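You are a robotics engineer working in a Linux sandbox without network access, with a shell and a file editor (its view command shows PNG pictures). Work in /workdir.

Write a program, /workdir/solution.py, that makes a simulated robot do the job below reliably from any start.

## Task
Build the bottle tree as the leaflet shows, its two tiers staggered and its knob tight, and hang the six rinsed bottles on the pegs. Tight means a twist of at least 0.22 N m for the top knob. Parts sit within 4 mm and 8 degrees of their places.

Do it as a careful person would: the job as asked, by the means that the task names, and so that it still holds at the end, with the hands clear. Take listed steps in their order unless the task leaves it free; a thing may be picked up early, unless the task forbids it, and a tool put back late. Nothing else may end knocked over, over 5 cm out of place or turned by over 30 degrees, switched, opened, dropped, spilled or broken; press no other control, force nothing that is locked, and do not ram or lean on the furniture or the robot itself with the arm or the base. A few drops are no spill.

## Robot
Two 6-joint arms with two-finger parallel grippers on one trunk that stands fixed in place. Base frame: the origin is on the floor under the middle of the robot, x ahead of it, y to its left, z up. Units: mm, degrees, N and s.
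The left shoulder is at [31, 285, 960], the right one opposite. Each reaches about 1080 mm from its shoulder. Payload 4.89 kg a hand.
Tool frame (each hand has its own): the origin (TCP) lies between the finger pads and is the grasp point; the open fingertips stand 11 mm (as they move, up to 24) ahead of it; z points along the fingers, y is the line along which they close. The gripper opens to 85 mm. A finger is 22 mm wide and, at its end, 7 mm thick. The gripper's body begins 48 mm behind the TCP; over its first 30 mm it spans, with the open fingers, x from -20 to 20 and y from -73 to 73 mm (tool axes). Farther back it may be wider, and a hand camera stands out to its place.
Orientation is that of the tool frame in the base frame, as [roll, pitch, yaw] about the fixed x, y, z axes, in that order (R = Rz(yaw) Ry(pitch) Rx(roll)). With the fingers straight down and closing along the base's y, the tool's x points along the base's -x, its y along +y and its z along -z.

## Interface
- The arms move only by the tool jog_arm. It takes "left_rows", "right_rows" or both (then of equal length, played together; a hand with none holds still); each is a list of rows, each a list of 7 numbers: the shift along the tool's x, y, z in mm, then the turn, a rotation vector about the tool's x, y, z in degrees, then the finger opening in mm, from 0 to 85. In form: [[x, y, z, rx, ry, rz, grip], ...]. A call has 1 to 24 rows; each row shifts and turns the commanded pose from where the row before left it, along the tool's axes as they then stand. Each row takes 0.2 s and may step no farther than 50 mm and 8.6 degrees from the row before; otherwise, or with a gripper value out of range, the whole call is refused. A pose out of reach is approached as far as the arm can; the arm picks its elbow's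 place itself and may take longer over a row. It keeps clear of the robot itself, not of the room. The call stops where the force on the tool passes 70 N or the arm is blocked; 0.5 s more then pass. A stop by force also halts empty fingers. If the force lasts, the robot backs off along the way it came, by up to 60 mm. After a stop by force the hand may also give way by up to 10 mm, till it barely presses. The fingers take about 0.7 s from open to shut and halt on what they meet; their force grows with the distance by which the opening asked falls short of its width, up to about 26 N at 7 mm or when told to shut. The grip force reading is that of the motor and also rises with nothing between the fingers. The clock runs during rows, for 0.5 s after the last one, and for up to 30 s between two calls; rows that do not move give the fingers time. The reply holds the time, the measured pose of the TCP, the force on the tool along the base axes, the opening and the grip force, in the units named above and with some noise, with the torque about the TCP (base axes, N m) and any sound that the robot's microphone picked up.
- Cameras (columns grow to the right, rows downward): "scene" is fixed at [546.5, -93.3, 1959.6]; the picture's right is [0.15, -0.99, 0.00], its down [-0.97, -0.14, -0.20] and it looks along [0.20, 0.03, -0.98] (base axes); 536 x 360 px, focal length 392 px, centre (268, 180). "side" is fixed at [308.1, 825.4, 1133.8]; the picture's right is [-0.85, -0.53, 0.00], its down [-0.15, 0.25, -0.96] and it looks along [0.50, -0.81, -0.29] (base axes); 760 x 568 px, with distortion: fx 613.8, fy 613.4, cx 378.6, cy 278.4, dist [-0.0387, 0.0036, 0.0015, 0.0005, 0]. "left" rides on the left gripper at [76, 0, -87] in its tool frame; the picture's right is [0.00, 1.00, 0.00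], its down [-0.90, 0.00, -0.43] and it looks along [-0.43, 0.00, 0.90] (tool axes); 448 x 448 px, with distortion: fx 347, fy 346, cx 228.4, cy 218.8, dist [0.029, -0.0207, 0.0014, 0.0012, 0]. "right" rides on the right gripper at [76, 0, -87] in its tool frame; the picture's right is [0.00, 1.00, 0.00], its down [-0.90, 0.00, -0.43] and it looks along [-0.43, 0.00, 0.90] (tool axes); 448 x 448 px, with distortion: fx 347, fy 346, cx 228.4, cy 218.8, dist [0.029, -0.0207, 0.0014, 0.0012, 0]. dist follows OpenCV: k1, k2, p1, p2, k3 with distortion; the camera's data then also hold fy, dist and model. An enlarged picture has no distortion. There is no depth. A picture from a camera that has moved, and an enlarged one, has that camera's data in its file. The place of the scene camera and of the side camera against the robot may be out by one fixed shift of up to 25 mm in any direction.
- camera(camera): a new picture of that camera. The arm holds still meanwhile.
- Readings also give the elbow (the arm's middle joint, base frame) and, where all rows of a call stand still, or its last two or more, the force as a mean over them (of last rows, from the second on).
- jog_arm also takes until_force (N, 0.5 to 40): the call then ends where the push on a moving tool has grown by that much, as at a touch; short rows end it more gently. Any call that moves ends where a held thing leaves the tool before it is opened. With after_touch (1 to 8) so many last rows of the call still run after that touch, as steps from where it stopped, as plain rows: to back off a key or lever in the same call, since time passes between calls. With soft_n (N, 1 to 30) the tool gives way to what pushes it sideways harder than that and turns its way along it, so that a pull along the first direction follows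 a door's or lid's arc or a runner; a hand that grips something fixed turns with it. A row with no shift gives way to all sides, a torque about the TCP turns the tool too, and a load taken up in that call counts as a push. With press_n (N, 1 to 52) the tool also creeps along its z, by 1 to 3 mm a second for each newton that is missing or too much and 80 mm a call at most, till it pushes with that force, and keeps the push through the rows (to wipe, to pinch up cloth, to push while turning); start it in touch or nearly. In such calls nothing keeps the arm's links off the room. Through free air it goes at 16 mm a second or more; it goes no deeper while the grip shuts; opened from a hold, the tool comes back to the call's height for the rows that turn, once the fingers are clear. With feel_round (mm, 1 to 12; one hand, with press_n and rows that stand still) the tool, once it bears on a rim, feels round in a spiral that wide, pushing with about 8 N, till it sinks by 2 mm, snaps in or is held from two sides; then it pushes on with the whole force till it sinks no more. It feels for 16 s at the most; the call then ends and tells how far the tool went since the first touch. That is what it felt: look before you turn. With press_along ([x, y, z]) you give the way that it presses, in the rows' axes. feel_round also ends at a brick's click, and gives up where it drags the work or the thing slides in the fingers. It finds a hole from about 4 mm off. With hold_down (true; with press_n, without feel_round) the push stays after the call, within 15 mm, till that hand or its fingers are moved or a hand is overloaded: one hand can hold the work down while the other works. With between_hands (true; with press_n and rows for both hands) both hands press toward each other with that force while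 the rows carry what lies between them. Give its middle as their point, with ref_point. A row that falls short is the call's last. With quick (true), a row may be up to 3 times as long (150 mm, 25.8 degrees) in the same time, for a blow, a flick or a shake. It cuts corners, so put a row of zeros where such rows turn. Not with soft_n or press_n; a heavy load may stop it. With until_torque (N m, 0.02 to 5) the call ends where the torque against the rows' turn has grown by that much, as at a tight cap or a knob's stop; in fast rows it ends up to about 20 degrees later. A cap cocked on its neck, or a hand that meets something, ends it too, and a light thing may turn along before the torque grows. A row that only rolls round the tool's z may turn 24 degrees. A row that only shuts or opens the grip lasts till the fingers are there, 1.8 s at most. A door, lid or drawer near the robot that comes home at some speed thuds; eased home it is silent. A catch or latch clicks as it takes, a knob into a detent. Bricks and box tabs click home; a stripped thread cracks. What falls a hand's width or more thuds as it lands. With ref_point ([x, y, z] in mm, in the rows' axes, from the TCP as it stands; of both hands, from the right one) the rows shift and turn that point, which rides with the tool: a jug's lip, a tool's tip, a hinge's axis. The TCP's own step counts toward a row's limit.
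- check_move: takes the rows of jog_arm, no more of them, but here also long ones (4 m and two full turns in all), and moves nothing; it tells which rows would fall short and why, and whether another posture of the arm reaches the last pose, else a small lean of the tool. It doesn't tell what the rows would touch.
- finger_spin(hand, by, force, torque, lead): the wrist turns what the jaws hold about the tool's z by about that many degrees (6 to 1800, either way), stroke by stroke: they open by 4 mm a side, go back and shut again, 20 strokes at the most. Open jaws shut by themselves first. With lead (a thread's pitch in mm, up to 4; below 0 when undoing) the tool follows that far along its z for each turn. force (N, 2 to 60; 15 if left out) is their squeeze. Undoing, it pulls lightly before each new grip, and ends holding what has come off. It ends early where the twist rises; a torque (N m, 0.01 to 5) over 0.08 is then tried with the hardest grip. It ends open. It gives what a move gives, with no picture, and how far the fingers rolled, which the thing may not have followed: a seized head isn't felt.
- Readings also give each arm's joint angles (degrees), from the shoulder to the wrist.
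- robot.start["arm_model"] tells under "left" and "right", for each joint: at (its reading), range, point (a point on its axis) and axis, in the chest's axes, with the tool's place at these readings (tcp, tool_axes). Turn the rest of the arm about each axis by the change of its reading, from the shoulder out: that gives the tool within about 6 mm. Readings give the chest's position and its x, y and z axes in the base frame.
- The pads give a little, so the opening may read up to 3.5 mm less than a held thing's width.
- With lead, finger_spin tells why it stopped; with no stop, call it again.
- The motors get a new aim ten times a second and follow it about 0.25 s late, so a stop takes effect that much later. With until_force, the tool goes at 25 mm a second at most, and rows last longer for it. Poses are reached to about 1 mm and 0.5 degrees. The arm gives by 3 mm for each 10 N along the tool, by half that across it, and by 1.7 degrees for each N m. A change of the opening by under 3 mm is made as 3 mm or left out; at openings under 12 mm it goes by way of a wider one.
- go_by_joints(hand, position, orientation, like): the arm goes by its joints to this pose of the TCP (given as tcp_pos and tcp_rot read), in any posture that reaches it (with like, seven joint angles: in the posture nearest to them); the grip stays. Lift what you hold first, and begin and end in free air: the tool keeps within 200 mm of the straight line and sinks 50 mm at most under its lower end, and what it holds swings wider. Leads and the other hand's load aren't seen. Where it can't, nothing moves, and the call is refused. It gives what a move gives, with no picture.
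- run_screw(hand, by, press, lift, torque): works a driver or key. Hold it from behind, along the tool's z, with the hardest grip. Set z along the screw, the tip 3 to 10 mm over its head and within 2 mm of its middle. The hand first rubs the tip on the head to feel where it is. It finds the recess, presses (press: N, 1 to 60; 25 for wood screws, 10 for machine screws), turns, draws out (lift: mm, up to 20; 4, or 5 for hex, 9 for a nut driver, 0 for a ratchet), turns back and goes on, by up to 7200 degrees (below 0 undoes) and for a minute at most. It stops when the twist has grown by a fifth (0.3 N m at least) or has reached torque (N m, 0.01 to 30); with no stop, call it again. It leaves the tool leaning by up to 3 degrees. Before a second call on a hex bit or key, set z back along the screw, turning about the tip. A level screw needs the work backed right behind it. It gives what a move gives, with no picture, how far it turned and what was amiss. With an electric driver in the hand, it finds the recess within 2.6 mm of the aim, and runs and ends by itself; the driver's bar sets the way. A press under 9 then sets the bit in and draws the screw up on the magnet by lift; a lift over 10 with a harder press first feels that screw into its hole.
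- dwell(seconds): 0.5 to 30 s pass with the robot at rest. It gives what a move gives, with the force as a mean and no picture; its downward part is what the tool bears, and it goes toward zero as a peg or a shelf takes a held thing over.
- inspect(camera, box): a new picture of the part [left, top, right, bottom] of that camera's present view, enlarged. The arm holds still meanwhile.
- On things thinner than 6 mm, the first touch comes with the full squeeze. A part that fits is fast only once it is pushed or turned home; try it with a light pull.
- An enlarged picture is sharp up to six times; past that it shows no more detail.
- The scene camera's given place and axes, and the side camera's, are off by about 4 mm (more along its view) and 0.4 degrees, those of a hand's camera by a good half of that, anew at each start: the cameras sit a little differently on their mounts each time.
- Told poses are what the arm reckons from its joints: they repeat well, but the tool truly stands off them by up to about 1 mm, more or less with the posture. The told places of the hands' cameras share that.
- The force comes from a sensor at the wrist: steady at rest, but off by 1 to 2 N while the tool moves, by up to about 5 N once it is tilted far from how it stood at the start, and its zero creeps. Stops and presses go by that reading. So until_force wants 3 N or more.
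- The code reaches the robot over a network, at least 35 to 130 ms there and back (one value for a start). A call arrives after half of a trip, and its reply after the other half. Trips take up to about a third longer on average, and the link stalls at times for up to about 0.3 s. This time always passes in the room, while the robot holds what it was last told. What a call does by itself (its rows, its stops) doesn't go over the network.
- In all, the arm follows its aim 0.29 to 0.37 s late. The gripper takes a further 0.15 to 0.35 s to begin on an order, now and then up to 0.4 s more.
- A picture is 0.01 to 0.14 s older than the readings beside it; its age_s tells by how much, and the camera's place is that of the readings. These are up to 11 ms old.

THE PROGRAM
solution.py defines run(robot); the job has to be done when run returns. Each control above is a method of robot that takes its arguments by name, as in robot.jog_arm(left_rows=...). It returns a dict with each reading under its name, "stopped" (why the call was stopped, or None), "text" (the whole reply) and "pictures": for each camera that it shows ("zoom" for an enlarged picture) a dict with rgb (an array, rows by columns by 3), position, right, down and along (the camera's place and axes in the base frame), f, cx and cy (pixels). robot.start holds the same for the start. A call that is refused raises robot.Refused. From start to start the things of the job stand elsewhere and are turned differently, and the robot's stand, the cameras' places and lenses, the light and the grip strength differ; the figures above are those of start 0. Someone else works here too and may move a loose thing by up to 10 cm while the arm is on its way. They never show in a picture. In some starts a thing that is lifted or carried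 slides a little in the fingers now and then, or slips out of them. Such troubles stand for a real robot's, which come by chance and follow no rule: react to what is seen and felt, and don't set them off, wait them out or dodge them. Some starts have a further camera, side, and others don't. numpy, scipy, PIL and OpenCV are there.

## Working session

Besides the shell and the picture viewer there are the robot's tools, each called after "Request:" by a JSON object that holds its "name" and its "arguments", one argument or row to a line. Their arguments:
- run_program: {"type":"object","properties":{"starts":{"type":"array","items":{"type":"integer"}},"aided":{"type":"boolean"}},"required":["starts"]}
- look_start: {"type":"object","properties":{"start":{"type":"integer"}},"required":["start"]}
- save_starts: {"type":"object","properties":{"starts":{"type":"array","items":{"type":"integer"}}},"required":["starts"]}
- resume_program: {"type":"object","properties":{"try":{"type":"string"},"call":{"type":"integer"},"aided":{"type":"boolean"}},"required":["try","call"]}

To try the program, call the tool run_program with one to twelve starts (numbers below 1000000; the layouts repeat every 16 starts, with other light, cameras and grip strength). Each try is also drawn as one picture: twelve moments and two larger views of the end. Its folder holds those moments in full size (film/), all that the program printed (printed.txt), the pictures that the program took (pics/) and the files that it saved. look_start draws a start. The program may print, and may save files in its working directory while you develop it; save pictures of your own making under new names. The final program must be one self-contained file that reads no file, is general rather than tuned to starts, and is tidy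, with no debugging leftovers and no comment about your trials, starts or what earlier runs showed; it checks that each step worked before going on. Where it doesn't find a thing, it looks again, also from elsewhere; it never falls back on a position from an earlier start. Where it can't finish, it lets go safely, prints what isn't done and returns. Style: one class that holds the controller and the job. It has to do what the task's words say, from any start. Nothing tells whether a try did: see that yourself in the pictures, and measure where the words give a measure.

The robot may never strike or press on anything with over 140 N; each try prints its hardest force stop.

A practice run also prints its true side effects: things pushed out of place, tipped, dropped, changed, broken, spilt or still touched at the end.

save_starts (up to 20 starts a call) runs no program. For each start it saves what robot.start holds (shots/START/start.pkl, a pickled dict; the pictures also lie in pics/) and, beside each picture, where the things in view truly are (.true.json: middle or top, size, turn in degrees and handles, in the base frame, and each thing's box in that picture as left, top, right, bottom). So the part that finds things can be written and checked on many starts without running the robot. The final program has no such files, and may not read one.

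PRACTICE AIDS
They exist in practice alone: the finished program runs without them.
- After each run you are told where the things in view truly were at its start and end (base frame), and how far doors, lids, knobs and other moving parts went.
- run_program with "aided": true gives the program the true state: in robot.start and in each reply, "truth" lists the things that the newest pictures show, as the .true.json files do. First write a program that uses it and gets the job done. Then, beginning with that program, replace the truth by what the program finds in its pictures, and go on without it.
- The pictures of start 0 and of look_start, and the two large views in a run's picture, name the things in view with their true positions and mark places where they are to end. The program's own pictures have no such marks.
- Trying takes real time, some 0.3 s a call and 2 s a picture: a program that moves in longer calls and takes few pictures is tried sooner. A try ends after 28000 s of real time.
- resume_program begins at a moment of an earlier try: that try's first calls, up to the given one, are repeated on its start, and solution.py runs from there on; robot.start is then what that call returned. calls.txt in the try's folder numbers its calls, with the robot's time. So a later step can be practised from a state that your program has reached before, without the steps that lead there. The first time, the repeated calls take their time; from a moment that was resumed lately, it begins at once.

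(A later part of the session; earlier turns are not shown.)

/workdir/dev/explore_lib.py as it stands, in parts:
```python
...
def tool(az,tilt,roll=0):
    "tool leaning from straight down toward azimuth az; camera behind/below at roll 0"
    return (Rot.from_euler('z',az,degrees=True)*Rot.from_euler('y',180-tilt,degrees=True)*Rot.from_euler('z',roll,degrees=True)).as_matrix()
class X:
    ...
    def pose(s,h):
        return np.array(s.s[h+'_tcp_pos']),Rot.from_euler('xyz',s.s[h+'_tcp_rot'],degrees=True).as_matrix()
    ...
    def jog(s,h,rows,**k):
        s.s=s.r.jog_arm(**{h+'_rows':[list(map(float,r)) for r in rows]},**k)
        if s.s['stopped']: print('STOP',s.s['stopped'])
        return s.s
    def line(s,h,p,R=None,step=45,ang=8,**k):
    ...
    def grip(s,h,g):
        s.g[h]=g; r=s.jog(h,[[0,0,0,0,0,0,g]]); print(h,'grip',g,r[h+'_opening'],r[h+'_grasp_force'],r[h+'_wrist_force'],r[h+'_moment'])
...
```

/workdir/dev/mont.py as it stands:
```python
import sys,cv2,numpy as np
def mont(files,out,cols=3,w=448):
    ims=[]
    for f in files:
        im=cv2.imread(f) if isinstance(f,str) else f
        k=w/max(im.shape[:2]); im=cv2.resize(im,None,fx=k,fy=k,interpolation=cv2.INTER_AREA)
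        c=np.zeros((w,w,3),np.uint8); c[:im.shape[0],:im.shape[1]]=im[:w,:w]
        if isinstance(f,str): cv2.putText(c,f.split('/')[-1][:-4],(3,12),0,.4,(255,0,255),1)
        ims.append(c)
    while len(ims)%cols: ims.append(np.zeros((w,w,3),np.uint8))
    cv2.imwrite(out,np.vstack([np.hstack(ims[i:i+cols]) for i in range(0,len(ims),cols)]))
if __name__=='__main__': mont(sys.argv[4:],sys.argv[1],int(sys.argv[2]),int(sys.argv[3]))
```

```bash
cd /workdir/dev; cat kin.py; cat explore_lib.py; cat e3h.py; cat e6.py
```

```text
import numpy as np
from scipy.spatial.transform import Rotation as Rot
def unit(v):
    v=np.asarray(v,float); return v/np.linalg.norm(v,axis=-1,keepdims=True)
def fk_poe(m,q):
    R=np.array(m['tool_axes']).T; p=np.array(m['tcp'],float)
    for i in range(6,-1,-1):
        if i==2: continue
        A=Rot.from_rotvec(unit(m['axis'][i])*np.radians(q[i]-m['at'][i])).as_matrix(); c=np.array(m['point'][i])
        p=A@(p-c)+c; R=A@R
    return p+[0,0,960],R
L2,L3,D4,D5,D6=425.,392.,134.,100.,242.2
def ik(sg,p,R,flip=1):
    """vectorised; returns q (deg, 6), stretch"""
    p=np.asarray(p,float); z=R[...,2]; x=R[...,0]
    c=p-D6*z-np.array([60,420*sg,960.])
    r=np.hypot(c[...,0],c[...,1])
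    a=np.arctan2(c[...,1],c[...,0])+sg*np.arcsin(np.clip(D4/r,-1,1))
    u=np.stack([np.cos(a),np.sin(a),0*a],-1); n=np.stack([-np.sin(a),np.cos(a),0*a],-1)
    w=flip*unit(np.cross(z,n))
    q5=flip*np.arccos(np.clip(-sg*(z*n).sum(-1),-1,1))
    e=c-D5*w; eu=(e*u).sum(-1); ez=e[...,2]; d=np.hypot(eu,ez)
    q3=np.arccos(np.clip((d*d-L2*L2-L3*L3)/(2*L2*L3),-1,1))
    q2=np.arctan2(eu,ez)-np.arctan2(L3*np.sin(q3),L2+L3*np.cos(q3))
    phi=np.arctan2((w*u).sum(-1),w[...,2])
    q4=(q2+q3-phi+np.pi/2+np.radians(76.5))%(2*np.pi)-np.radians(76.5)
    q6=np.arctan2(sg*(np.cross(x,-w)*z).sum(-1),(x*-w).sum(-1))
    return np.degrees(np.stack([-sg*a,q2,q3,q4,q5,q6],-1)),d
if __name__=='__main__':
    import pickle
    st=pickle.load(open('../shots/0/start.pkl','rb'))
    rng=np.random.default_rng(0)
    for h,sg in(('left',1),('right',-1)):
        m=st['arm_model'][h]
        for k in range(5):
            q=np.array(m['at'])+(rng.uniform(-40,40,7) if k else 0); q[2]=0
            if k==4: q[5]=-50
            p,R=fk_poe(m,q)
            print(h,np.round(np.delete(q,2),1),np.round(ik(sg,p,R,np.sign(q[5]))[0],1))
import pickle, os
SG={'left':1,'right':-1}
CAMP=np.array([76.,0,-87]); CAMA=unit([-0.43,0,0.90])
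def frame(z,x_hint):
    z=unit(z); y=unit(np.cross(z,x_hint)); return np.stack([np.cross(y,z),y,z],-1)
def dirv(az,tilt):
    a,t=np.radians([az,tilt]); return np.array([np.cos(a)*np.sin(t),np.sin(a)*np.sin(t),-np.cos(t)])
def tool(az,tilt,roll=0):
    "tool leaning from straight down toward azimuth az; camera behind/below at roll 0"
    return (Rot.from_euler('z',az,degrees=True)*Rot.from_euler('y',180-tilt,degrees=True)*Rot.from_euler('z',roll,degrees=True)).as_matrix()
class X:
    def __init__(s,robot):
        s.r=robot; s.s=robot.start; s.g={'left':85,'right':85}; s.shots=[]
    def pose(s,h):
        return np.array(s.s[h+'_tcp_pos']),Rot.from_euler('xyz',s.s[h+'_tcp_rot'],degrees=True).as_matrix()
    def truth(s,name):
        return [t for t in s.r.start['truth'] if t['name']==name]
    def jog(s,h,rows,**k):
        s.s=s.r.jog_arm(**{h+'_rows':[list(map(float,r)) for r in rows]},**k)
        if s.s['stopped']: print('STOP',s.s['stopped'])
        return s.s
    def line(s,h,p,R=None,step=45,ang=8,**k):
        p0,R0=s.pose(h); R=R0 if R is None else R
        rv=Rot.from_matrix(R0.T@R).as_rotvec()
        n=int(max(1,np.ceil(np.linalg.norm(p-p0)/step),np.ceil(np.degrees(np.linalg.norm(rv))/ang)))
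        rows=[]
        for i in range(n):
            Ri=R0@Rot.from_rotvec(rv*i/n).as_matrix()
            rows.append([*(Ri.T@(p-p0)/n),*np.degrees(rv/n),s.g[h]])
        for i in range(0,n,24):
            r=s.jog(h,rows[i:i+24],**k)
            if r['stopped']: break
        p1,R1=s.pose(h)
        print(h,'err',np.round(p1-p,1),np.round(np.degrees(Rot.from_matrix(R1@R.T).as_rotvec()),2),'q',s.s[h+'_joint angles'],'F',s.s[h+'_wrist_force'],s.s[h+'_moment'],'t',s.s['clock'])
    def grip(s,h,g):
        s.g[h]=g; r=s.jog(h,[[0,0,0,0,0,0,g]]); print(h,'grip',g,r[h+'_opening'],r[h+'_grasp_force'],r[h+'_wrist_force'],r[h+'_moment'])
    def view(s,h,target,R,dist):
        p=np.array(target)-R@(CAMP+CAMA*dist)
        q,d=ik(SG[h],p,R); print('view',np.round(p),np.round(q),round(float(d)))
        s.line(h,p,R)
    def zoom(s,cam,box,tag=''):
        r=s.r.inspect(camera=cam,box=[int(b) for b in box]); P=dict(r['pictures']['zoom']); P['tag']=tag; P['cam']=cam; P['box']=box
        if cam in SG: P['pose']=s.pose(cam)
        P['truth']=r.get('truth'); s.shots.append(P); return P
    def cz(s,cam,half,tag=''):
        return s.zoom(cam,[228-half,219-half,228+half,219+half],tag)
    def zat(s,cam,pt,rad,tag=''):
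        P=s.r.start['pictures'][cam]; d=np.array(pt)-P['position']; zc=d@P['along']
        u=P['cx']+P['f']*(d@P['right'])/zc; v=P['cy']+P['f']*(d@P['down'])/zc; k=P['f']*rad/zc
        H,W=P['rgb'].shape[:2]
        return s.zoom(cam,[max(0,u-k),max(0,v-k),min(W,u+k),min(H,v+k)],tag)
    def save(s): pickle.dump(s.shots,open('shots.pkl','wb'))
Z=np.array([0,0,1.])
def rz(d): return Rot.from_euler('z',d,degrees=True).as_matrix()
def run(robot):
    x=X(robot)
    def F(h,tag):
        x.s=robot.dwell(seconds=1); print(tag,x.s[h+'_wrist_force'],x.s[h+'_moment'],x.s[h+'_opening'],x.s[h+'_grasp_force'])
    def tr(names=('base','tier','sleeve','knob')):
        r=robot.camera(camera='side'); print('   ',[(t['name'][:8],t['centre'],t['yaw'],t['tilt']) for t in r['truth'] if any(n in t['name'] for n in names)])
    def fine(h,p,R):
        x.line(h,p,R); x.line(h,p,R)
    def pick(h,p,R,g):
        x.g[h]=g
        x.line(h,p-R[:,2]*50+60*Z,R); x.line(h,p-R[:,2]*50,R); fine(h,p,R); F(h,'before'); x.grip(h,0); x.line(h,p+40*Z,R); F(h,'lifted')
    B=np.array([820,45,740.])

    def sleeve(h,S,z,az0,az):
        R=tool(az0,50); p=np.array([*S,765.]); pick(h,p,R,70)
        x.line(h,p+220*Z); R=tool(az,50); fine(h,B+(25+193)*Z,R); x.zoom(h,[0,0,448,448]); x.zat('side',B+190*Z,100)
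        x.line(h,B+(25+z-4)*Z,R,step=10,until_force=5); print(x.s[h+'_tcp_pos'])
        x.grip(h,60); x.line(h,x.pose(h)[0]-R[:,2]*70); x.line(h,x.pose(h)[0]+150*Z); tr()
    def tier(h,hub,pa,z,pb):
        R=tool(pa+180,38); o=np.array([50+45*.6157,0,34+45*.788]); p=np.array([*hub,740.])+rz(pa)@o
        pick(h,p,R,35); x.line(h,p+220*Z); R=tool(pb+180,38); p=B+rz(pb)@o; fine(h,p+193*Z,R); x.zoom(h,[0,0,448,448]); x.zat('side',B+190*Z,130)
        x.line(h,p+(z-4)*Z,R,step=10,until_force=5); print(x.s[h+'_tcp_pos'],p+z*Z)
        x.grip(h,35); x.line(h,x.pose(h)[0]-R[:,2]*70); x.line(h,x.pose(h)[0]+100*Z); tr()
Z=np.array([0,0,1.])
def rz(d): return Rot.from_euler('z',d,degrees=True).as_matrix()
def run(robot):
    x=X(robot)
    def F(h,tag):
        x.s=robot.dwell(seconds=1); print(tag,x.s[h+'_wrist_force'],x.s[h+'_moment'],x.s[h+'_opening'],x.s[h+'_grasp_force'])
    def tr(names=('base','tier','sleeve','knob')):
        r=robot.camera(camera='side'); print('   ',[(t['name'][:8],t['centre'],t['yaw'],t['tilt']) for t in r['truth'] if any(n in t['name'] for n in names)])
    def fine(h,p,R):
        x.line(h,p,R); x.line(h,p,R)
    def pick(h,p,R,g):
        x.g[h]=g
        x.line(h,p-R[:,2]*50+60*Z,R); x.line(h,p-R[:,2]*50,R); fine(h,p,R); F(h,'before'); x.grip(h,0); x.line(h,p+40*Z,R); F(h,'lifted')
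    B=np.array([820,45,740.])

    def sleeve(h,S,z,az0,az):
        R=tool(az0,50); p=np.array([*S,765.]); pick(h,p,R,70)
        x.line(h,p+220*Z); R=tool(az,50); fine(h,B+(25+193)*Z,R); x.zoom(h,[0,0,448,448]); x.zat('side',B+190*Z,100)
        x.line(h,B+(25+z-4)*Z,R,step=10,until_force=5); print(x.s[h+'_tcp_pos'])
        x.grip(h,60); x.line(h,x.pose(h)[0]-R[:,2]*70); x.line(h,x.pose(h)[0]+150*Z); tr()
    def tier(h,hub,pa,z,pb):
        R=tool(pa+180,38); o=np.array([50+45*.6157,0,34+45*.788]); p=np.array([*hub,740.])+rz(pa)@o
        pick(h,p,R,35); x.line(h,p+220*Z); R=tool(pb+180,38); p=B+rz(pb)@o; fine(h,p+193*Z,R); x.zoom(h,[0,0,448,448]); x.zat('side',B+190*Z,130)
        x.line(h,p+(z-4)*Z,R,step=10,until_force=5); print(x.s[h+'_tcp_pos'],p+z*Z)
        x.grip(h,35); x.line(h,x.pose(h)[0]-R[:,2]*70); x.line(h,x.pose(h)[0]+100*Z); tr()
    x.s=robot.dwell(seconds=.5); x.g['left']=35
    x.zat=lambda *a:None; x.zoom=lambda *a:None
    tier('left',(911,324),237,138,155)
    h='left'
    p=np.array([1016,91,740+22.]); x.g[h]=70
    x.line(h,np.array([950,200,1050.]),tool(-50,35)); R=tool(-50,35)
    x.line(h,p-R[:,2]*50+60*Z,R); x.line(h,p-R[:,2]*50,R); fine(h,p,R); x.grip(h,0); x.line(h,p+140*Z,R);x.line(h,np.array([900,100,1030.]),R)
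    R=tool(-85,35); x.line(h,B+270*Z,R); fine(h,B+(22+192)*Z,R)
    x.line(h,B+(22+170)*Z,R,step=2,until_force=4); print(x.s[h+'_tcp_pos'])
    def rd(tag): print(tag,x.s[h+'_tcp_pos'],x.s[h+'_tcp_rot'],x.s[h+'_wrist_force'],x.s[h+'_moment'],x.s[h+'_opening'],x.s['clock'])
    def cone(deg,n,g,dz,**k):
        p0,R0=x.pose(h); up=R0.T@Z
        return x.jog(h,[[*(up*dz/n),*(up*deg/n),g]]*n,**k)
    x.grip(h,50); x.line(h,B+270*Z,R); R=tool(120,0); x.line(h,B+270*Z,R,ang=8)
    z=183+29
    fine(h,B+z*Z,R)
    for i in range(7):
        x.grip(h,34); cone(-290,13,34,-1.2,**({'until_torque':.2} if i>4 else {})); rd('turned'); x.grip(h,50); z-=1.2
        if i<6: cone(290,13,50,0); x.line(h,B+z*Z,R)
    tr(('knob','base','tier'))
    x.line(h,B+225*Z); R=tool(25,15); x.line(h,B+225*Z,R); fine(h,B+z*Z,R)
    stop=False
    for i in range(6):
        x.grip(h,0); r=cone(-100,12,0,-.4,until_torque=.15); rd('turned')
        if r['stopped']: break
        x.grip(h,50); cone(100,4,50,0,quick=True)
    tr(('knob','base','tier'))
    for i in range(16):
        cone(-4,1,0,0); rd('step')
        if i%4==3: tr(('knob','base')); print(x.s['text'].split('chest axes')[1][60:])
    x.grip(h,50); rd('free'); x.line(h,B+330*Z); x.line(h,np.array([600,350,1100.]),tool(0,0))
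    h='right'; R=tool(90,0); p=B+[-122,0,36]; x.g[h]=25
    x.line(h,np.array([640,45,1000.]),R); x.line(h,np.array([640,45,850.]),R); x.line(h,p+60*Z,R); x.line(h,p,R,step=10,until_force=5); rd('down'); x.grip(h,0)
    for i in range(4):
        x.line(h,p-[10*i+10,0,0],R,step=4); rd('drag')
    x.grip(h,25); rd('free'); tr(('knob','base'))
```

```bash
cd /workdir/dev; cat shapefit.py; cat f4.py; cat plan0.py
```

```text
import numpy as np, cv2, json, pickle, glob
from scipy.spatial.transform import Rotation as Rot
from scipy.ndimage import map_coordinates, gaussian_filter1d
def unit(v):
    v=np.asarray(v,float); return v/np.linalg.norm(v,axis=-1,keepdims=True)
def rv(w): return Rot.from_rotvec(w).as_matrix()
def rz(d): return rv([0,0,np.radians(d)])
def lathe(prof,n=48,ph=0):
    a=np.arange(n)*2*np.pi/n+ph
    return np.concatenate([np.stack([r*np.cos(a),r*np.sin(a),np.full(n,z)],1) for r,z in prof])
class View:
    def __init__(s,P,cam):
        s.rgb=P['rgb'].astype(np.float32); s.cam=cam
        R=np.stack([P['right'],P['down'],P['along']],1); s.R0=Rot.from_matrix(R).as_matrix(); s.p0=np.array(P['position'],float)
        s.f,s.c=P['f'],np.array([P['cx'],P['cy']])
    def proj(s,X,corr=np.zeros(6)):
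        R=s.R0@rv(np.radians(corr[3:])); p=s.p0+s.R0@corr[:3]
        Y=(X-p)@R; return s.f*Y[:,:2]/Y[:,2:]+s.c+OFF
OFF=-0.5
def load(run,idx,cam):
    f=glob.glob(f'/workdir/runs/{run}/pics/{idx:03d}_zoom.png')[0]
    P=json.load(open(f[:-3]+'json')); P['rgb']=cv2.imread(f)[:,:,::-1]; return View(P,cam)
def contour(uvs,shape,step=4,sil=None):
    """samples of the outline of a union of convex pieces"""
    hulls=[cv2.convexHull(u.astype(np.float32),returnPoints=False,clockwise=False)[:,0] for u in uvs]
    out=[]
    for k,(u,h) in enumerate(zip(uvs,hulls)):
        a,b=h,np.roll(h,-1); L=np.linalg.norm(u[b]-u[a],axis=1); cs=np.r_[0,np.cumsum(L)]
        s=np.arange(step/2,cs[-1],step); e=np.searchsorted(cs,s)-1; t=(s-cs[e])/L[e]
        pt=u[a[e]]*(1-t[:,None])+u[b[e]]*t[:,None]; d=unit(u[b[e]]-u[a[e]]); n=np.stack([d[:,1],-d[:,0]],1)
        keep=(pt>6).all(1)&(pt<np.array(shape[1::-1])-7).all(1)
        if sil is None or not sil[k]:
          for j,(u2,h2) in enumerate(zip(uvs,hulls)):
            if j==k or (sil is not None and sil[j]): continue
            A=u2[h2]; D=unit(np.roll(A,-1,0)-A+1e-9); N=np.stack([D[:,1],-D[:,0]],1)
            keep&=(((pt+2*n)@N.T-(A*N).sum(1)).max(1)>1.0)
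        out.append((k,a[e][keep],b[e][keep],t[keep],n[keep]))
    return out
def edges(img,pt,n,rng,feat):
    s=np.arange(-rng-4,rng+4.01,.5); P=pt[:,None]+s[None,:,None]*n[:,None]
    prof=np.stack([map_coordinates(img[...,c],[P[...,1],P[...,0]],order=1,mode='nearest') for c in range(3)],-1)
    g=gaussian_filter1d(prof,1.6,axis=1,order=1); G=np.linalg.norm(g,axis=2)
    if feat is not None:
        F=-gaussian_filter1d(feat(prof),2,axis=1,order=1); F[:,:8]=0;F[:,-8:]=0
        i0=(F*np.exp(-.5*(s/rng)**2)).argmax(1); ok=F[np.arange(len(pt)),i0]>0.012
        G=G*(abs(np.arange(len(s))-i0[:,None])<=3)+1e-6*G
        i=G.argmax(1); G=np.linalg.norm(g,axis=2)
    else:
        H=G*np.exp(-.5*(s/rng*1.5)**2); H[:,:8]=0;H[:,-8:]=0; i=H.argmax(1); ok=G[np.arange(len(pt)),i]>1.0
    i=np.clip(i,1,len(s)-2); r=np.arange(len(pt)); a,b,c=G[r,i-1],G[r,i],G[r,i+1]
    d=s[i]+.5*np.clip(.5*(a-c)/(a-2*b+c-1e-9),-1,1)
    return d,ok
red=lambda c:(c[...,0]-c[...,1])/(c[...,0]+c[...,1]+15)
green=lambda c:(c[...,1]-c[...,0])/(c[...,0]+c[...,1]+15)-c.sum(-1)/2000
def fit(items,par,free,prior,rngs=(14,10,6,4,3,2,2),draw=None):
    """items: (view,modelfn,feat); par: dict name->value"""
    def corr(p,v): return np.array([p.get(f'{v.cam}{i}',0)+p.get(f'{getattr(v,"id","")}_{i}',0) for i in range(6)])
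    def uvs(p,v,fn):
        m=fn(p); m,sil=m if isinstance(m,tuple) else (m,None)
        return [v.proj(X,corr(p,v)) for X in m],sil
    def pts(U,C): return np.concatenate([U[k][a]*(1-t[:,None])+U[k][b]*t[:,None] for k,a,b,t,n in C])
    for rng in rngs:
        data=[]
        for v,fn,feat in items:
            U,sil=uvs(par,v,fn); C=contour(U,v.rgb.shape,sil=sil); pt=pts(U,C); n=np.concatenate([c[4] for c in C])
            d,ok=edges(v.rgb,pt,n,rng,feat); data.append((C,n,pt+n*d[:,None],ok))
        def res(p): return np.concatenate([((pts(uvs(p,v,fn)[0],C)-tg)*n).sum(1)[ok] for (v,fn,_),(C,n,tg,ok) in zip(items,data)])
        r=res(par); J=np.stack([(res({**par,k:par[k]+.01})-r)/.01 for k in free],1)
        W=np.array([1/prior[k][1]**2 if k in prior else 1e-2 for k in free]); e=np.array([par[k]-prior[k][0] if k in prior else 0 for k in free])
        dx=np.zeros(len(free))
        for it in range(8):
            w=1/(1+((r+J@dx)/(rng/4))**2)**2/4
            H=J.T@(J*w[:,None])+np.diag(W); dx=-np.linalg.solve(H,J.T@(w*r)+W*e)
        for k,d in zip(free,dx): par[k]+=d
    r=res(par); print('n',len(r),'mad',np.median(abs(r)).round(2))
    sd=np.sqrt(np.diag(np.linalg.inv(H)))
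    print(' '.join(f'{k}={par[k]:.2f}({s:.2f})' for k,s in zip(free,sd) if '_' not in k))
    if draw:
        import mont; ims={}
        for (v,fn,_),(C,n,tg,ok) in zip(items,data):
            im=ims.setdefault(id(v),cv2.resize(v.rgb[:,:,::-1].astype(np.uint8),None,fx=2,fy=2))
            pt=pts(uvs(par,v,fn)[0],C)
            for q,o,t in zip(pt,ok,tg): cv2.circle(im,tuple(int(round(a*2+.5)) for a in q),2,(255,255,0) if o and np.linalg.norm(q-t)<.8 else (255,0,0),-1)
        mont.mont(list(ims.values()),draw,3,500)
    return par
from shapefit import *
R='003_start0'
par=pickle.load(open('par_base.pkl','rb')); par={k:v for k,v in par.items() if k[:4] in('righ','side','scen')}
prior={k:(v,.7 if k[-1] in '012' else .1) for k,v in par.items()}
par.update(Sx=662,Sy=-176,Kx=687,Ky=-55,Tx=680,Ty=115,sr=20,sh=40,si=13,sc=1.5,kr=20,k1=16,k2=27,k3=30,kr3=17,k4=33,kr4=6)
def at(X,p,t): return [x@rz(p.get(t+'yaw',0)).T+[p[t+'x'],p[t+'y'],740] for x in X]
sl=lambda t:(lambda p:(at([lathe([(p['sr'],0),(p['sr'],p['sh'])])],p,t),[1]))
sl2=lambda t:(lambda p:(at([lathe([(p['si'],p['sh']-p['sc'])])],p,t),[1]))
kn=lambda p:at([lathe([(p['kr'],0),(p['kr'],p['k1']),(p['kr2'],p['k2']),(p['kr3'],p['k3']),(p['kr4'],p['k4'])])],p,'K')
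par['kr2']=19.5
V={i:load(R,i,'right') for i in(30,33,35,37,40,42)}; S=load('002_start0',9,'side'); S2=load('002_start0',10,'side')
for i,v in V.items():
    v.id=f'v{i}'
    for j in range(3): par[f'v{i}_{j}']=0; prior[f'v{i}_{j}']=(0,.4)
items=[(V[i],sl('S'),None) for i in(30,33)]+[(V[30],sl2('S'),None),(S,sl('S'),None),(S,sl('T'),None)]+[(v,kn,red) for v in(V[35],V[37],S)]
par.update(br=27,nr=12.5,lr=13.5,l1=8,l2=14,n1=45,n2=58,nr2=17,n3=68,nr3=24,n4=78,bb=186,bbr=24,bz=773)
bots={'A':(749,-261,-93),'B':(744,-349,-93),'C':(740,-437,-93),'D':(787,395,-89),'E':(789,307,-89),'F':(790,219,-89)}
def bshape(p):
    return [lathe([(p['nr'],0),(p['nr'],p['n1'])]),lathe([(p['lr'],p['l1']),(p['lr'],p['l2'])]),lathe([(p['nr'],p['n1']),(p['nr2'],p['n2'])]),
      lathe([(p['nr2'],p['n2']),(p['nr3'],p['n3']),(p['br'],p['n4']),(p['br'],p['bb']),(p['bbr'],190)])]
def bot(t): return lambda p:[(X-[0,0,95])@rv([0,-np.pi/2,0]).T@rz(p[t+'yaw']).T+[p[t+'x'],p[t+'y'],p['bz']] for X in bshape(p)]
for t,(x,y,a) in bots.items(): par.update({t+'x':x,t+'y':y,t+'yaw':a+90})
items+=[(V[40],bot('A'),green),(V[40],bot('B'),green),(V[42],bot('A'),green),(V[42],bot('B'),green),(V[42],bot('C'),green),(S2,bot('D'),green),(S2,bot('F'),green)]
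fit(items,par,[k for k in par if k[0] in 'SKTABCDEF'],prior,rngs=(14,8,6))
fit(items,par,list(par),prior,rngs=(8,6,6,4,4,3,2),draw='/tmp/a.png')
from kin import *
import json,itertools,time
def rz(d): return Rot.from_euler('z',d,degrees=True).as_matrix()
def grip_spheres(g):
    tip=22-11*(g/85)**3; S=[]
    for sy in(-1,1):
        for x in(-7,0,7):
            S+=[(x,sy*(g/2+3.5),tip-4,4)]
        for x in(-4.5,4.5):
            S+=[(x,sy*(g/2+6.5),tip-z,7) for z in(13,22,31,40)]
        for x in(-6,6):
            S+=[(x,sy*(g/2+16),tip-48,9),(x,sy*(g/2+26),tip-52,9)]
            S+=[(x,sy*((g/2+26)*(1-t)+(58+g/14)*t),(tip-52)*(1-t)+(-72-g/4)*t,9) for t in(.33,.67,1)]
        for x in(-11,11):
            S+=[(x,sy*((g/2+6)*(1-t)+13*t),(tip-44)*(1-t)-82*t,9) for t in(.25,.5,.75)]
        S+=[(0,sy*14,-71,19),(0,sy*26,-90,20)]
        S+=[(-45,sy*8,z,13) for z in(-96,-115)]+[(80,sy*8,-103,20)]
    S+=[(55,0,-117,9)]+[(0,0,z,43) for z in(-128,-160,-195)]+[(0,0,-242,47),(0,0,-262,45)]
    return np.array(S,float)
def arm_spheres(sg,q):
    q=np.radians(q); a=-sg*q[...,0]; u=np.stack([np.cos(a),np.sin(a),0*a],-1); n=np.stack([-np.sin(a),np.cos(a),0*a],-1)*sg; Z=np.array([0,0,1.])
    d=lambda t:np.sin(t)[...,None]*u+np.cos(t)[...,None]*Z
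    el=np.array([60,420*sg,960])+L2*d(q[...,1]); w1=el+L3*d(q[...,1]+q[...,2]); w=d(q[...,1]+q[...,2]-q[...,3]+np.pi/2); w2=w1-D4*n
    P=[el+(w1-el)*t-7*n for t in(.4,.55,.7,.85,1)]+[w1+12*n,w1-70*n,w2,w2-25*w,w2+50*w]
    return np.stack(P,-2),np.array([45]*5+[45,45,45,45,45.])
def sdf(P,obs):
    a,ax,h,r0,t=obs[:,:3],obs[:,3:6],obs[:,6],obs[:,7],obs[:,8]
    s=P@ax.T-(a*ax).sum(1); rho=np.sqrt(np.maximum((P*P).sum(-1)[...,None]-2*P@a.T+(a*a).sum(1)-s*s,0))
    d1=abs(rho-r0)-t; d2=abs(s-h/2)-h/2
    return (np.hypot(np.maximum(d1,0),np.maximum(d2,0))+np.minimum(np.maximum(d1,d2),0)).min(-1)
def cyl(a,ax,h,r,r0=0): return [*a,*ax,h,r0,r]
Z=np.array([0,0,1.]); PEG=np.array([np.sin(np.radians(38)),0,np.cos(np.radians(38))])
def pegs(c,yaw): return [(c+rz(yaw+120*k)@[50,0,34],rz(yaw+120*k)@PEG) for k in range(3)]
def tier_obs(c,yaw):
    o=[cyl(c,Z,36,22)]
    for p,d in pegs(c,yaw): o+=[cyl(p,d,78,6.5),cyl(p-30*d,d,30,14)]
    return o
def bottle_obs(m,a): return [cyl(m,a,60,14),cyl(m+55*a,a,15,22),cyl(m+70*a,a,120,27)]
def check(sg,p,R,g,obs,flip=1):
    q,d=ik(sg,p,R,flip)
    lim=np.minimum.reduce([812-d,(q[...,3]+66)*2,(273-q[...,3])*2,(abs(q[...,4])-12)*2,(168-abs(q[...,4]))*2,(173-abs(q[...,5]))*2,(162-q[...,2])*2])
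    S=grip_spheres(g); cl=np.full(len(p),-99.); ok=lim>-40
    P=p[ok,None]+S[:,:3]@R[ok].transpose(0,2,1); A,r=arm_spheres(sg,q[ok]); P=np.concatenate([P,A],1); r=np.r_[S[:,3],r]
    if ok.any(): cl[ok]=(np.minimum(sdf(P,np.array(obs)),P[...,2]-740)-r).min(1)
    return lim,cl,q
def grasp(s,al,side):
    "tool in bottle frame (z axis to the bottom, x up)"
    a=np.radians(al); z=np.array([-np.cos(a),0,-np.sin(a)]); x=side*np.array([np.sin(a),0,-np.cos(a)])
    return np.array([0,0,s])-5*z,np.stack([x,np.cross(z,x),z],1)
if __name__=='__main__':
  for st in range(16):
    T=json.load(open(f'../shots/{st}/pics/000_scene.true.json'))['things']
    b=[t for t in T if 'base' in t['name']][0]; B=np.array(b['centre'][:2]+[740.])
    bots=[(np.array(t['centre'])+95*rz(t['yaw']+90)[:,0],-rz(t['yaw']+90)[:,0]) for t in T if 'wine' in t['name']]
    bots.sort(key=lambda b:b[0][1])
    print('start',st,B)
    for opt in(0,60):
        y=b['yaw']+opt
        obs=[cyl(B,Z,28,3,122),cyl(B,Z,207,20)]+tier_obs(B+62*Z,y)+tier_obs(B+138*Z,y+60)
        out=[]
        for lev in(0,1):
          for c,d in sorted(pegs(B+(62+76*lev)*Z,y+60*lev),key=lambda p:-p[0][0]):
            best={}
            for sg in(1,-1):
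                m,a=bots[3 if sg>0 else 2]; Rb=np.stack([Z,np.cross(a,Z),a],1)
                G=[(s,al,side) for s in(90,105,120,135) for al in range(-30,61,15) for side in(1,-1)]
                gp,gR=map(np.array,zip(*[grasp(*g) for g in G]))
                others=sum([bottle_obs(*bb) for bb in bots if bb[0] is not m],[])
                lim,cl,_=check(sg,m+gp@Rb.T,Rb@gR,66,others); _,cl2,_=check(sg,m+gp@Rb.T,Rb@gR,66,bottle_obs(m,a))
                okg=np.where((lim>10)&(cl>2)&(cl2>2))[0]
                u=unit(Z-d*d[2]); Rp=np.stack([u,np.cross(d,u),d],1)
                C=[(i,ro) for i in okg for ro in range(-180,180,15)]
                RR=np.array([Rp@rz(ro) for i,ro in C]); I=[i for i,ro in C]
                p=c+np.einsum('kij,kj->ki',RR,gp[I]); R=RR@gR[I]
                l1,c1,q=check(sg,p+88*d,R,54,obs); l2,c2,_=check(sg,p,R,66,obs); l3,c3,_=check(sg,p-55*R[:,:,2],R,66,obs)
                L=np.minimum.reduce([l1,l2,l3]); Cc=np.minimum.reduce([c1,c2,c3]); sc=np.minimum(L,Cc*3); k=sc.argmax()
                best[sg]=(round(sc[k]),G[I[k]],C[k][1])
            out.append(f"{'LU'[lev]}{np.degrees(np.arctan2(d[1],d[0])):.0f}:{best[1][0]}/{best[-1][0]}"+(str(max(best.values())[1:]) if d[0]>.4 else ''))
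            obs=obs+bottle_obs(c,d)
        print('  ',' '.join(out))
```

View /workdir/start0/pics/000_scene.png

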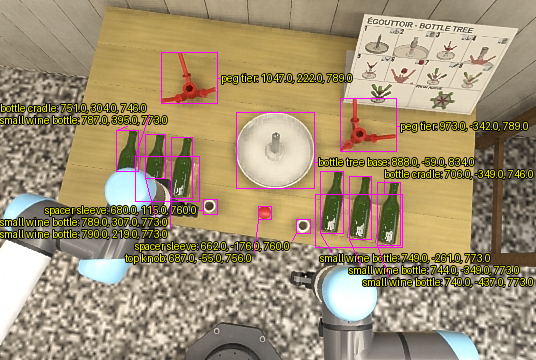

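View /workdir/start0/pics/000_side.png

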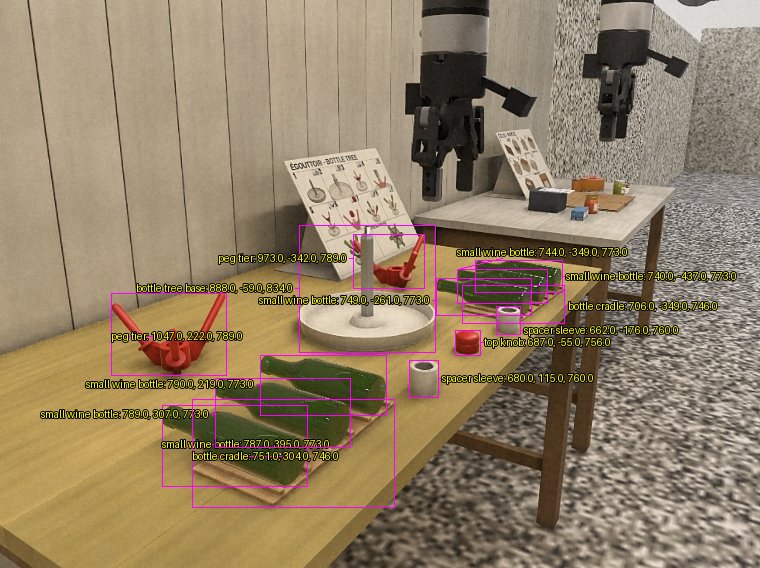

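```bash
cd /workdir; python3 dev/mont.py /tmp/all.png 4 536 $(for i in $(seq 0 15); do echo shots/$i/pics/000_scene.png; done); cat runs/008_start13/printed.txt | tail -20 | cut -c1-250; cat runs/008_start13/calls.txt | tail -50 | cut -c1-150
```

```text
Traceback (most recent call last):
  File "solution.py", line 123, in run
    x.grip(h,34); cone(-290,13,34,-1.2,**({'until_torque':.2} if i>4 else {})); rd('turned'); x.grip(h,50); z-=1.2
                  ~~~~^^^^^^^^^^^^^^^^^^^^^^^^^^^^^^^^^^^^^^^^^^^^^^^^^^^^^^^^
  File "solution.py", line 118, in cone
    return x.jog(h,[[*(up*dz/n),*(up*deg/n),g]]*n,**k)
           ~~~~~^^^^^^^^^^^^^^^^^^^^^^^^^^^^^^^^^^^^^^
  File "solution.py", line 47, in jog
    s.s=s.r.jog_arm(**{h+'_rows':[list(map(float,r)) for r in rows]},**k)
        ~~~~~~~~~~~^^^^^^^^^^^^^^^^^^^^^^^^^^^^^^^^^^^^^^^^^^^^^^^^^^^^^^
Refused: row 1 steps farther than a row can; nothing moved
62 96.3 s dwell
63 97.9 s jog_arm
64 98.9 s jog_arm
65 100.6 s dwell
66 102.3 s jog_arm
67 105.3 s jog_arm
68 106.3 s jog_arm
69 106.4 s inspect
70 106.6 s inspect
71 109.7 s jog_arm
72 111.3 s jog_arm
73 112.5 s jog_arm
74 113.8 s jog_arm
75 114.0 s camera
76 114.1 s inspect
77 115.2 s dwell
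78 118.2 s jog_arm
79 119.4 s jog_arm
80 120.6 s jog_arm
81 121.6 s jog_arm
82 123.2 s dwell
83 124.8 s jog_arm
84 125.8 s jog_arm
85 127.4 s dwell
86 129.2 s jog_arm
87 132.2 s jog_arm
88 133.1 s jog_arm
89 136.5 s jog_arm
90 137.9 s jog_arm
91 139.2 s jog_arm
92 140.6 s jog_arm
93 140.7 s camera
94 142.7 s jog_arm
95 145.4 s jog_arm
96 146.7 s jog_arm
97 148.1 s jog_arm
98 150.0 s jog_arm
99 152.6 s jog_arm
100 154.2 s jog_arm
101 155.8 s jog_arm
102 157.6 s jog_arm
103 158.8 s jog_arm
104 159.7 s jog_arm
105 161.4 s jog_arm
106 162.8 s jog_arm
107 163.9 s jog_arm
108 167.5 s jog_arm
109 168.5 s jog_arm
110 169.7 s jog_arm
111 171.0 s jog_arm
```

```bash
cd /workdir/dev; cat > e7.py <<'EOF'
Z=np.array([0,0,1.])
def rz(d): return Rot.from_euler('z',d,degrees=True).as_matrix()
def run(robot):
    x=X(robot); h='left'
    def tr(names=('base','tier','sleeve','knob')):
        r=robot.camera(camera='side'); print('   ',[(t['name'][:8],t['centre'],t['yaw'],t['tilt']) for t in r['truth'] if any(n in t['name'] for n in names)])
    def fine(h,p,R):
        x.line(h,p,R); x.line(h,p,R)
    B=np.array([820,45,740.])
    x.s=robot.dwell(seconds=.5); x.g[h]=50
    def rd(tag): print(tag,x.s[h+'_tcp_pos'],x.s[h+'_tcp_rot'],x.s[h+'_wrist_force'],x.s[h+'_moment'],x.s[h+'_opening'],x.s['clock'])
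    def cone(deg,n,g,dz,**k):
        p0,R0=x.pose(h); up=R0.T@Z
        return x.jog(h,[[*(up*dz/n),*(up*deg/n),g]]*n,**k)
    x.line(h,B+270*Z,tool(0,0)); x.line(h,B+270*Z,tool(120,0))
    z=183+29
    fine(h,B+z*Z,tool(120,0))
    for i in range(7):
        x.grip(h,34); x.jog(h,[[0,0,0,0,0,285/12,34]]*12); rd('turned'); x.grip(h,50); z-=1.2
        if i<6: x.jog(h,[[0,0,0,0,0,-285/12,50]]*12); x.line(h,B+z*Z,tool(120,0))
    tr(('knob','base','tier'))
    x.line(h,B+225*Z); R=tool(25,15); x.line(h,B+225*Z,tool(-70,0));x.line(h,B+225*Z,R); fine(h,B+z*Z,R)
    for i in range(6):
        rd('open');x.grip(h,0); rd('shut'); r=cone(-100,12,0,-.4,until_torque=.15); rd('turned')
        if r['stopped']: break
        x.grip(h,50); cone(100,4,50,0,quick=True)
    tr(('knob','base','tier'))
    for i in range(16):
        cone(-4,1,0,0); rd('step')
        if i%4==3: tr(('knob','base')); print(x.s['text'].split('chest axes')[1][60:])
    x.grip(h,50); rd('free'); x.line(h,B+330*Z); x.line(h,np.array([600,350,1100.]),tool(0,0))
    h='right'; R=tool(90,0); p=B+[-122,0,36]; x.g[h]=25
    x.line(h,np.array([640,45,1000.]),R); x.line(h,np.array([640,45,850.]),R); x.line(h,p+60*Z,R); x.line(h,p,R,step=10,until_force=5); rd('down'); x.grip(h,0)
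    for i in range(4):
        x.line(h,p-[10*i+10,0,0],R,step=4); rd('drag')
    x.grip(h,25); rd('free'); tr(('knob','base'))
EOF
cat k0.py explore_lib.py e7.py > ../solution.py; grep -n "" ../runs/008_start13/printed.txt | sed -n 18,40p | cut -c1-220
```

```text
18:    [('bottle t', [820.0, 45.0, 834.0], -85.0, 0), ('spacer s', [820.0, 46.0, 858.0], 139.0, 0), ('peg tier', [822.0, 22.0, 927.0], -85.0, 0), ('spacer s', [820.0, 46.0, 782.0], 5.0, 0), ('peg tier', [841.0, 35.0, 851
19:left err [-0.4 -0.5 -0.4] [-0.23  0.12 -0.07] q [-1.5, 48.0, 0.0, 47.3, 118.7, 63.1, -45.8] F [0.1, -0.2, 0.3] [0.02, 0.04, 0.01] t 142.7
20:left err [0.5 0.3 0.3] [ 0.18 -0.06  0.01] q [4.5, 67.8, 0.0, 37.3, 131.2, 66.0, -39.9] F [-0.5, -0.1, 0.6] [0.0, -0.01, 0.05] t 145.4
21:left err [ 0.   0.2 -0.2] [ 0.18 -0.06  0.01] q [4.5, 71.8, 0.0, 38.3, 136.3, 66.0, -39.9] F [0.3, 0.3, 1.0] [0.0, 0.11, -0.02] t 146.7
22:left err [-0.1 -0.4 -0.1] [-0.15 -0.13 -0.1 ] q [5.8, 80.9, 0.0, 25.7, 133.4, 66.3, -38.6] F [0.2, 0.5, 1.3] [0.0, 0.12, -0.01] t 148.1
23:left err [-0.1 -0.1  0.2] [-0.15 -0.13 -0.1 ] q [5.8, 80.9, 0.0, 25.8, 133.5, 66.3, -38.6] F [0.3, 0.5, 1.4] [-0.02, 0.14, -0.02] t 150.0
24:left grip 0 39.6 37.2 [0.5, -1.3, 5.1] [-0.01, -0.06, -0.04]
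25:left err [ 0.3 -0.2 -3.5] [0.07 0.38 0.23] q [5.9, 72.7, 0.0, 22.1, 121.3, 66.6, -38.2] F [0.0, 0.0, 0.8] [0.04, 0.08, 0.02] t 154.2
26:left err [ 0.  -0.6 -0.3] [ 0.28  0.13 -0.04] q [6.1, 44.3, 0.0, 57.6, 128.4, 66.8, -38.4] F [0.1, 0.2, 0.5] [0.01, 0.07, -0.02] t 155.8
27:left err [-0.5  0.1  0.3] [-0.26 -0.43 -0.01] q [7.7, 42.8, 0.0, 59.0, 111.0, 55.8, -74.6] F [0.7, 0.5, 0.5] [-0.03, 0.11, -0.03] t 157.6
28:left err [0.  0.2 0. ] [ 0.11 -0.07  0.06] q [7.8, 45.2, 0.0, 63.0, 117.0, 56.1, -74.6] F [0.8, 0.4, 1.2] [0.04, 0.1, -0.04] t 158.8
29:left err [ 0.1 -0.2 -0.4] [-0.23  0.31 -0.03] q [7.7, 45.4, 0.0, 62.7, 116.6, 55.8, -74.6] F [0.6, 0.2, 1.2] [0.05, 0.08, 0.0] t 159.7
30:STOP stopped in row 5 (left hand): the force on the tool changed by as much as was asked; the commanded pose now lies on the row's line, as far along as the tool got
31:left err [-0.2 -0.5 15.6] [-0.21  0.15 -0.02] q [7.7, 45.6, 0.0, 63.3, 117.5, 55.8, -74.6] F [0.8, 0.0, 1.2] [0.03, 0.12, -0.03] t 161.4
32:[819.8, 44.5, 947.6]
33:left grip 50 50.4 0.0 [1.1, 0.2, 0.9] [0.0, 0.15, -0.05]
34:left err [0.3 0.1 1. ] [0.59 0.13 0.04] q [7.9, 43.1, 0.0, 57.9, 109.6, 56.5, -74.5] F [0.4, 0.2, 0.7] [-0.02, 0.07, -0.02] t 163.9
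35:left err [-1.2 -0.8 -0.3] [-4.92 15.12 51.88] q [13.5, 68.0, 0.0, 1.3, 61.0, 77.1, -175.2] F [0.4, -0.2, 0.8] [0.04, 0.04, 0.0] t 167.5
36:left err [-0.5 -1.3 57.7] [-4.99 15.03 51.98] q [13.5, 68.1, 0.0, 1.1, 61.0, 77.0, -175.1] F [0.2, -0.4, 0.7] [0.06, 0.02, 0.01] t 168.5
37:left err [-1.4 -2.1 56.2] [-4.71 14.64 51.54] q [13.7, 66.8, 0.0, 3.9, 62.6, 77.5, -175.4] F [-0.1, 0.1, 1.0] [-0.02, -0.04, 0.02] t 169.7
38:left grip 34 34.3 0.1 [-0.2, 0.0, 0.9] [-0.01, -0.05, 0.02]
39:Traceback (most recent call last):
40:  File "<frozen runpy>", line 203, in _run_module_as_main
```

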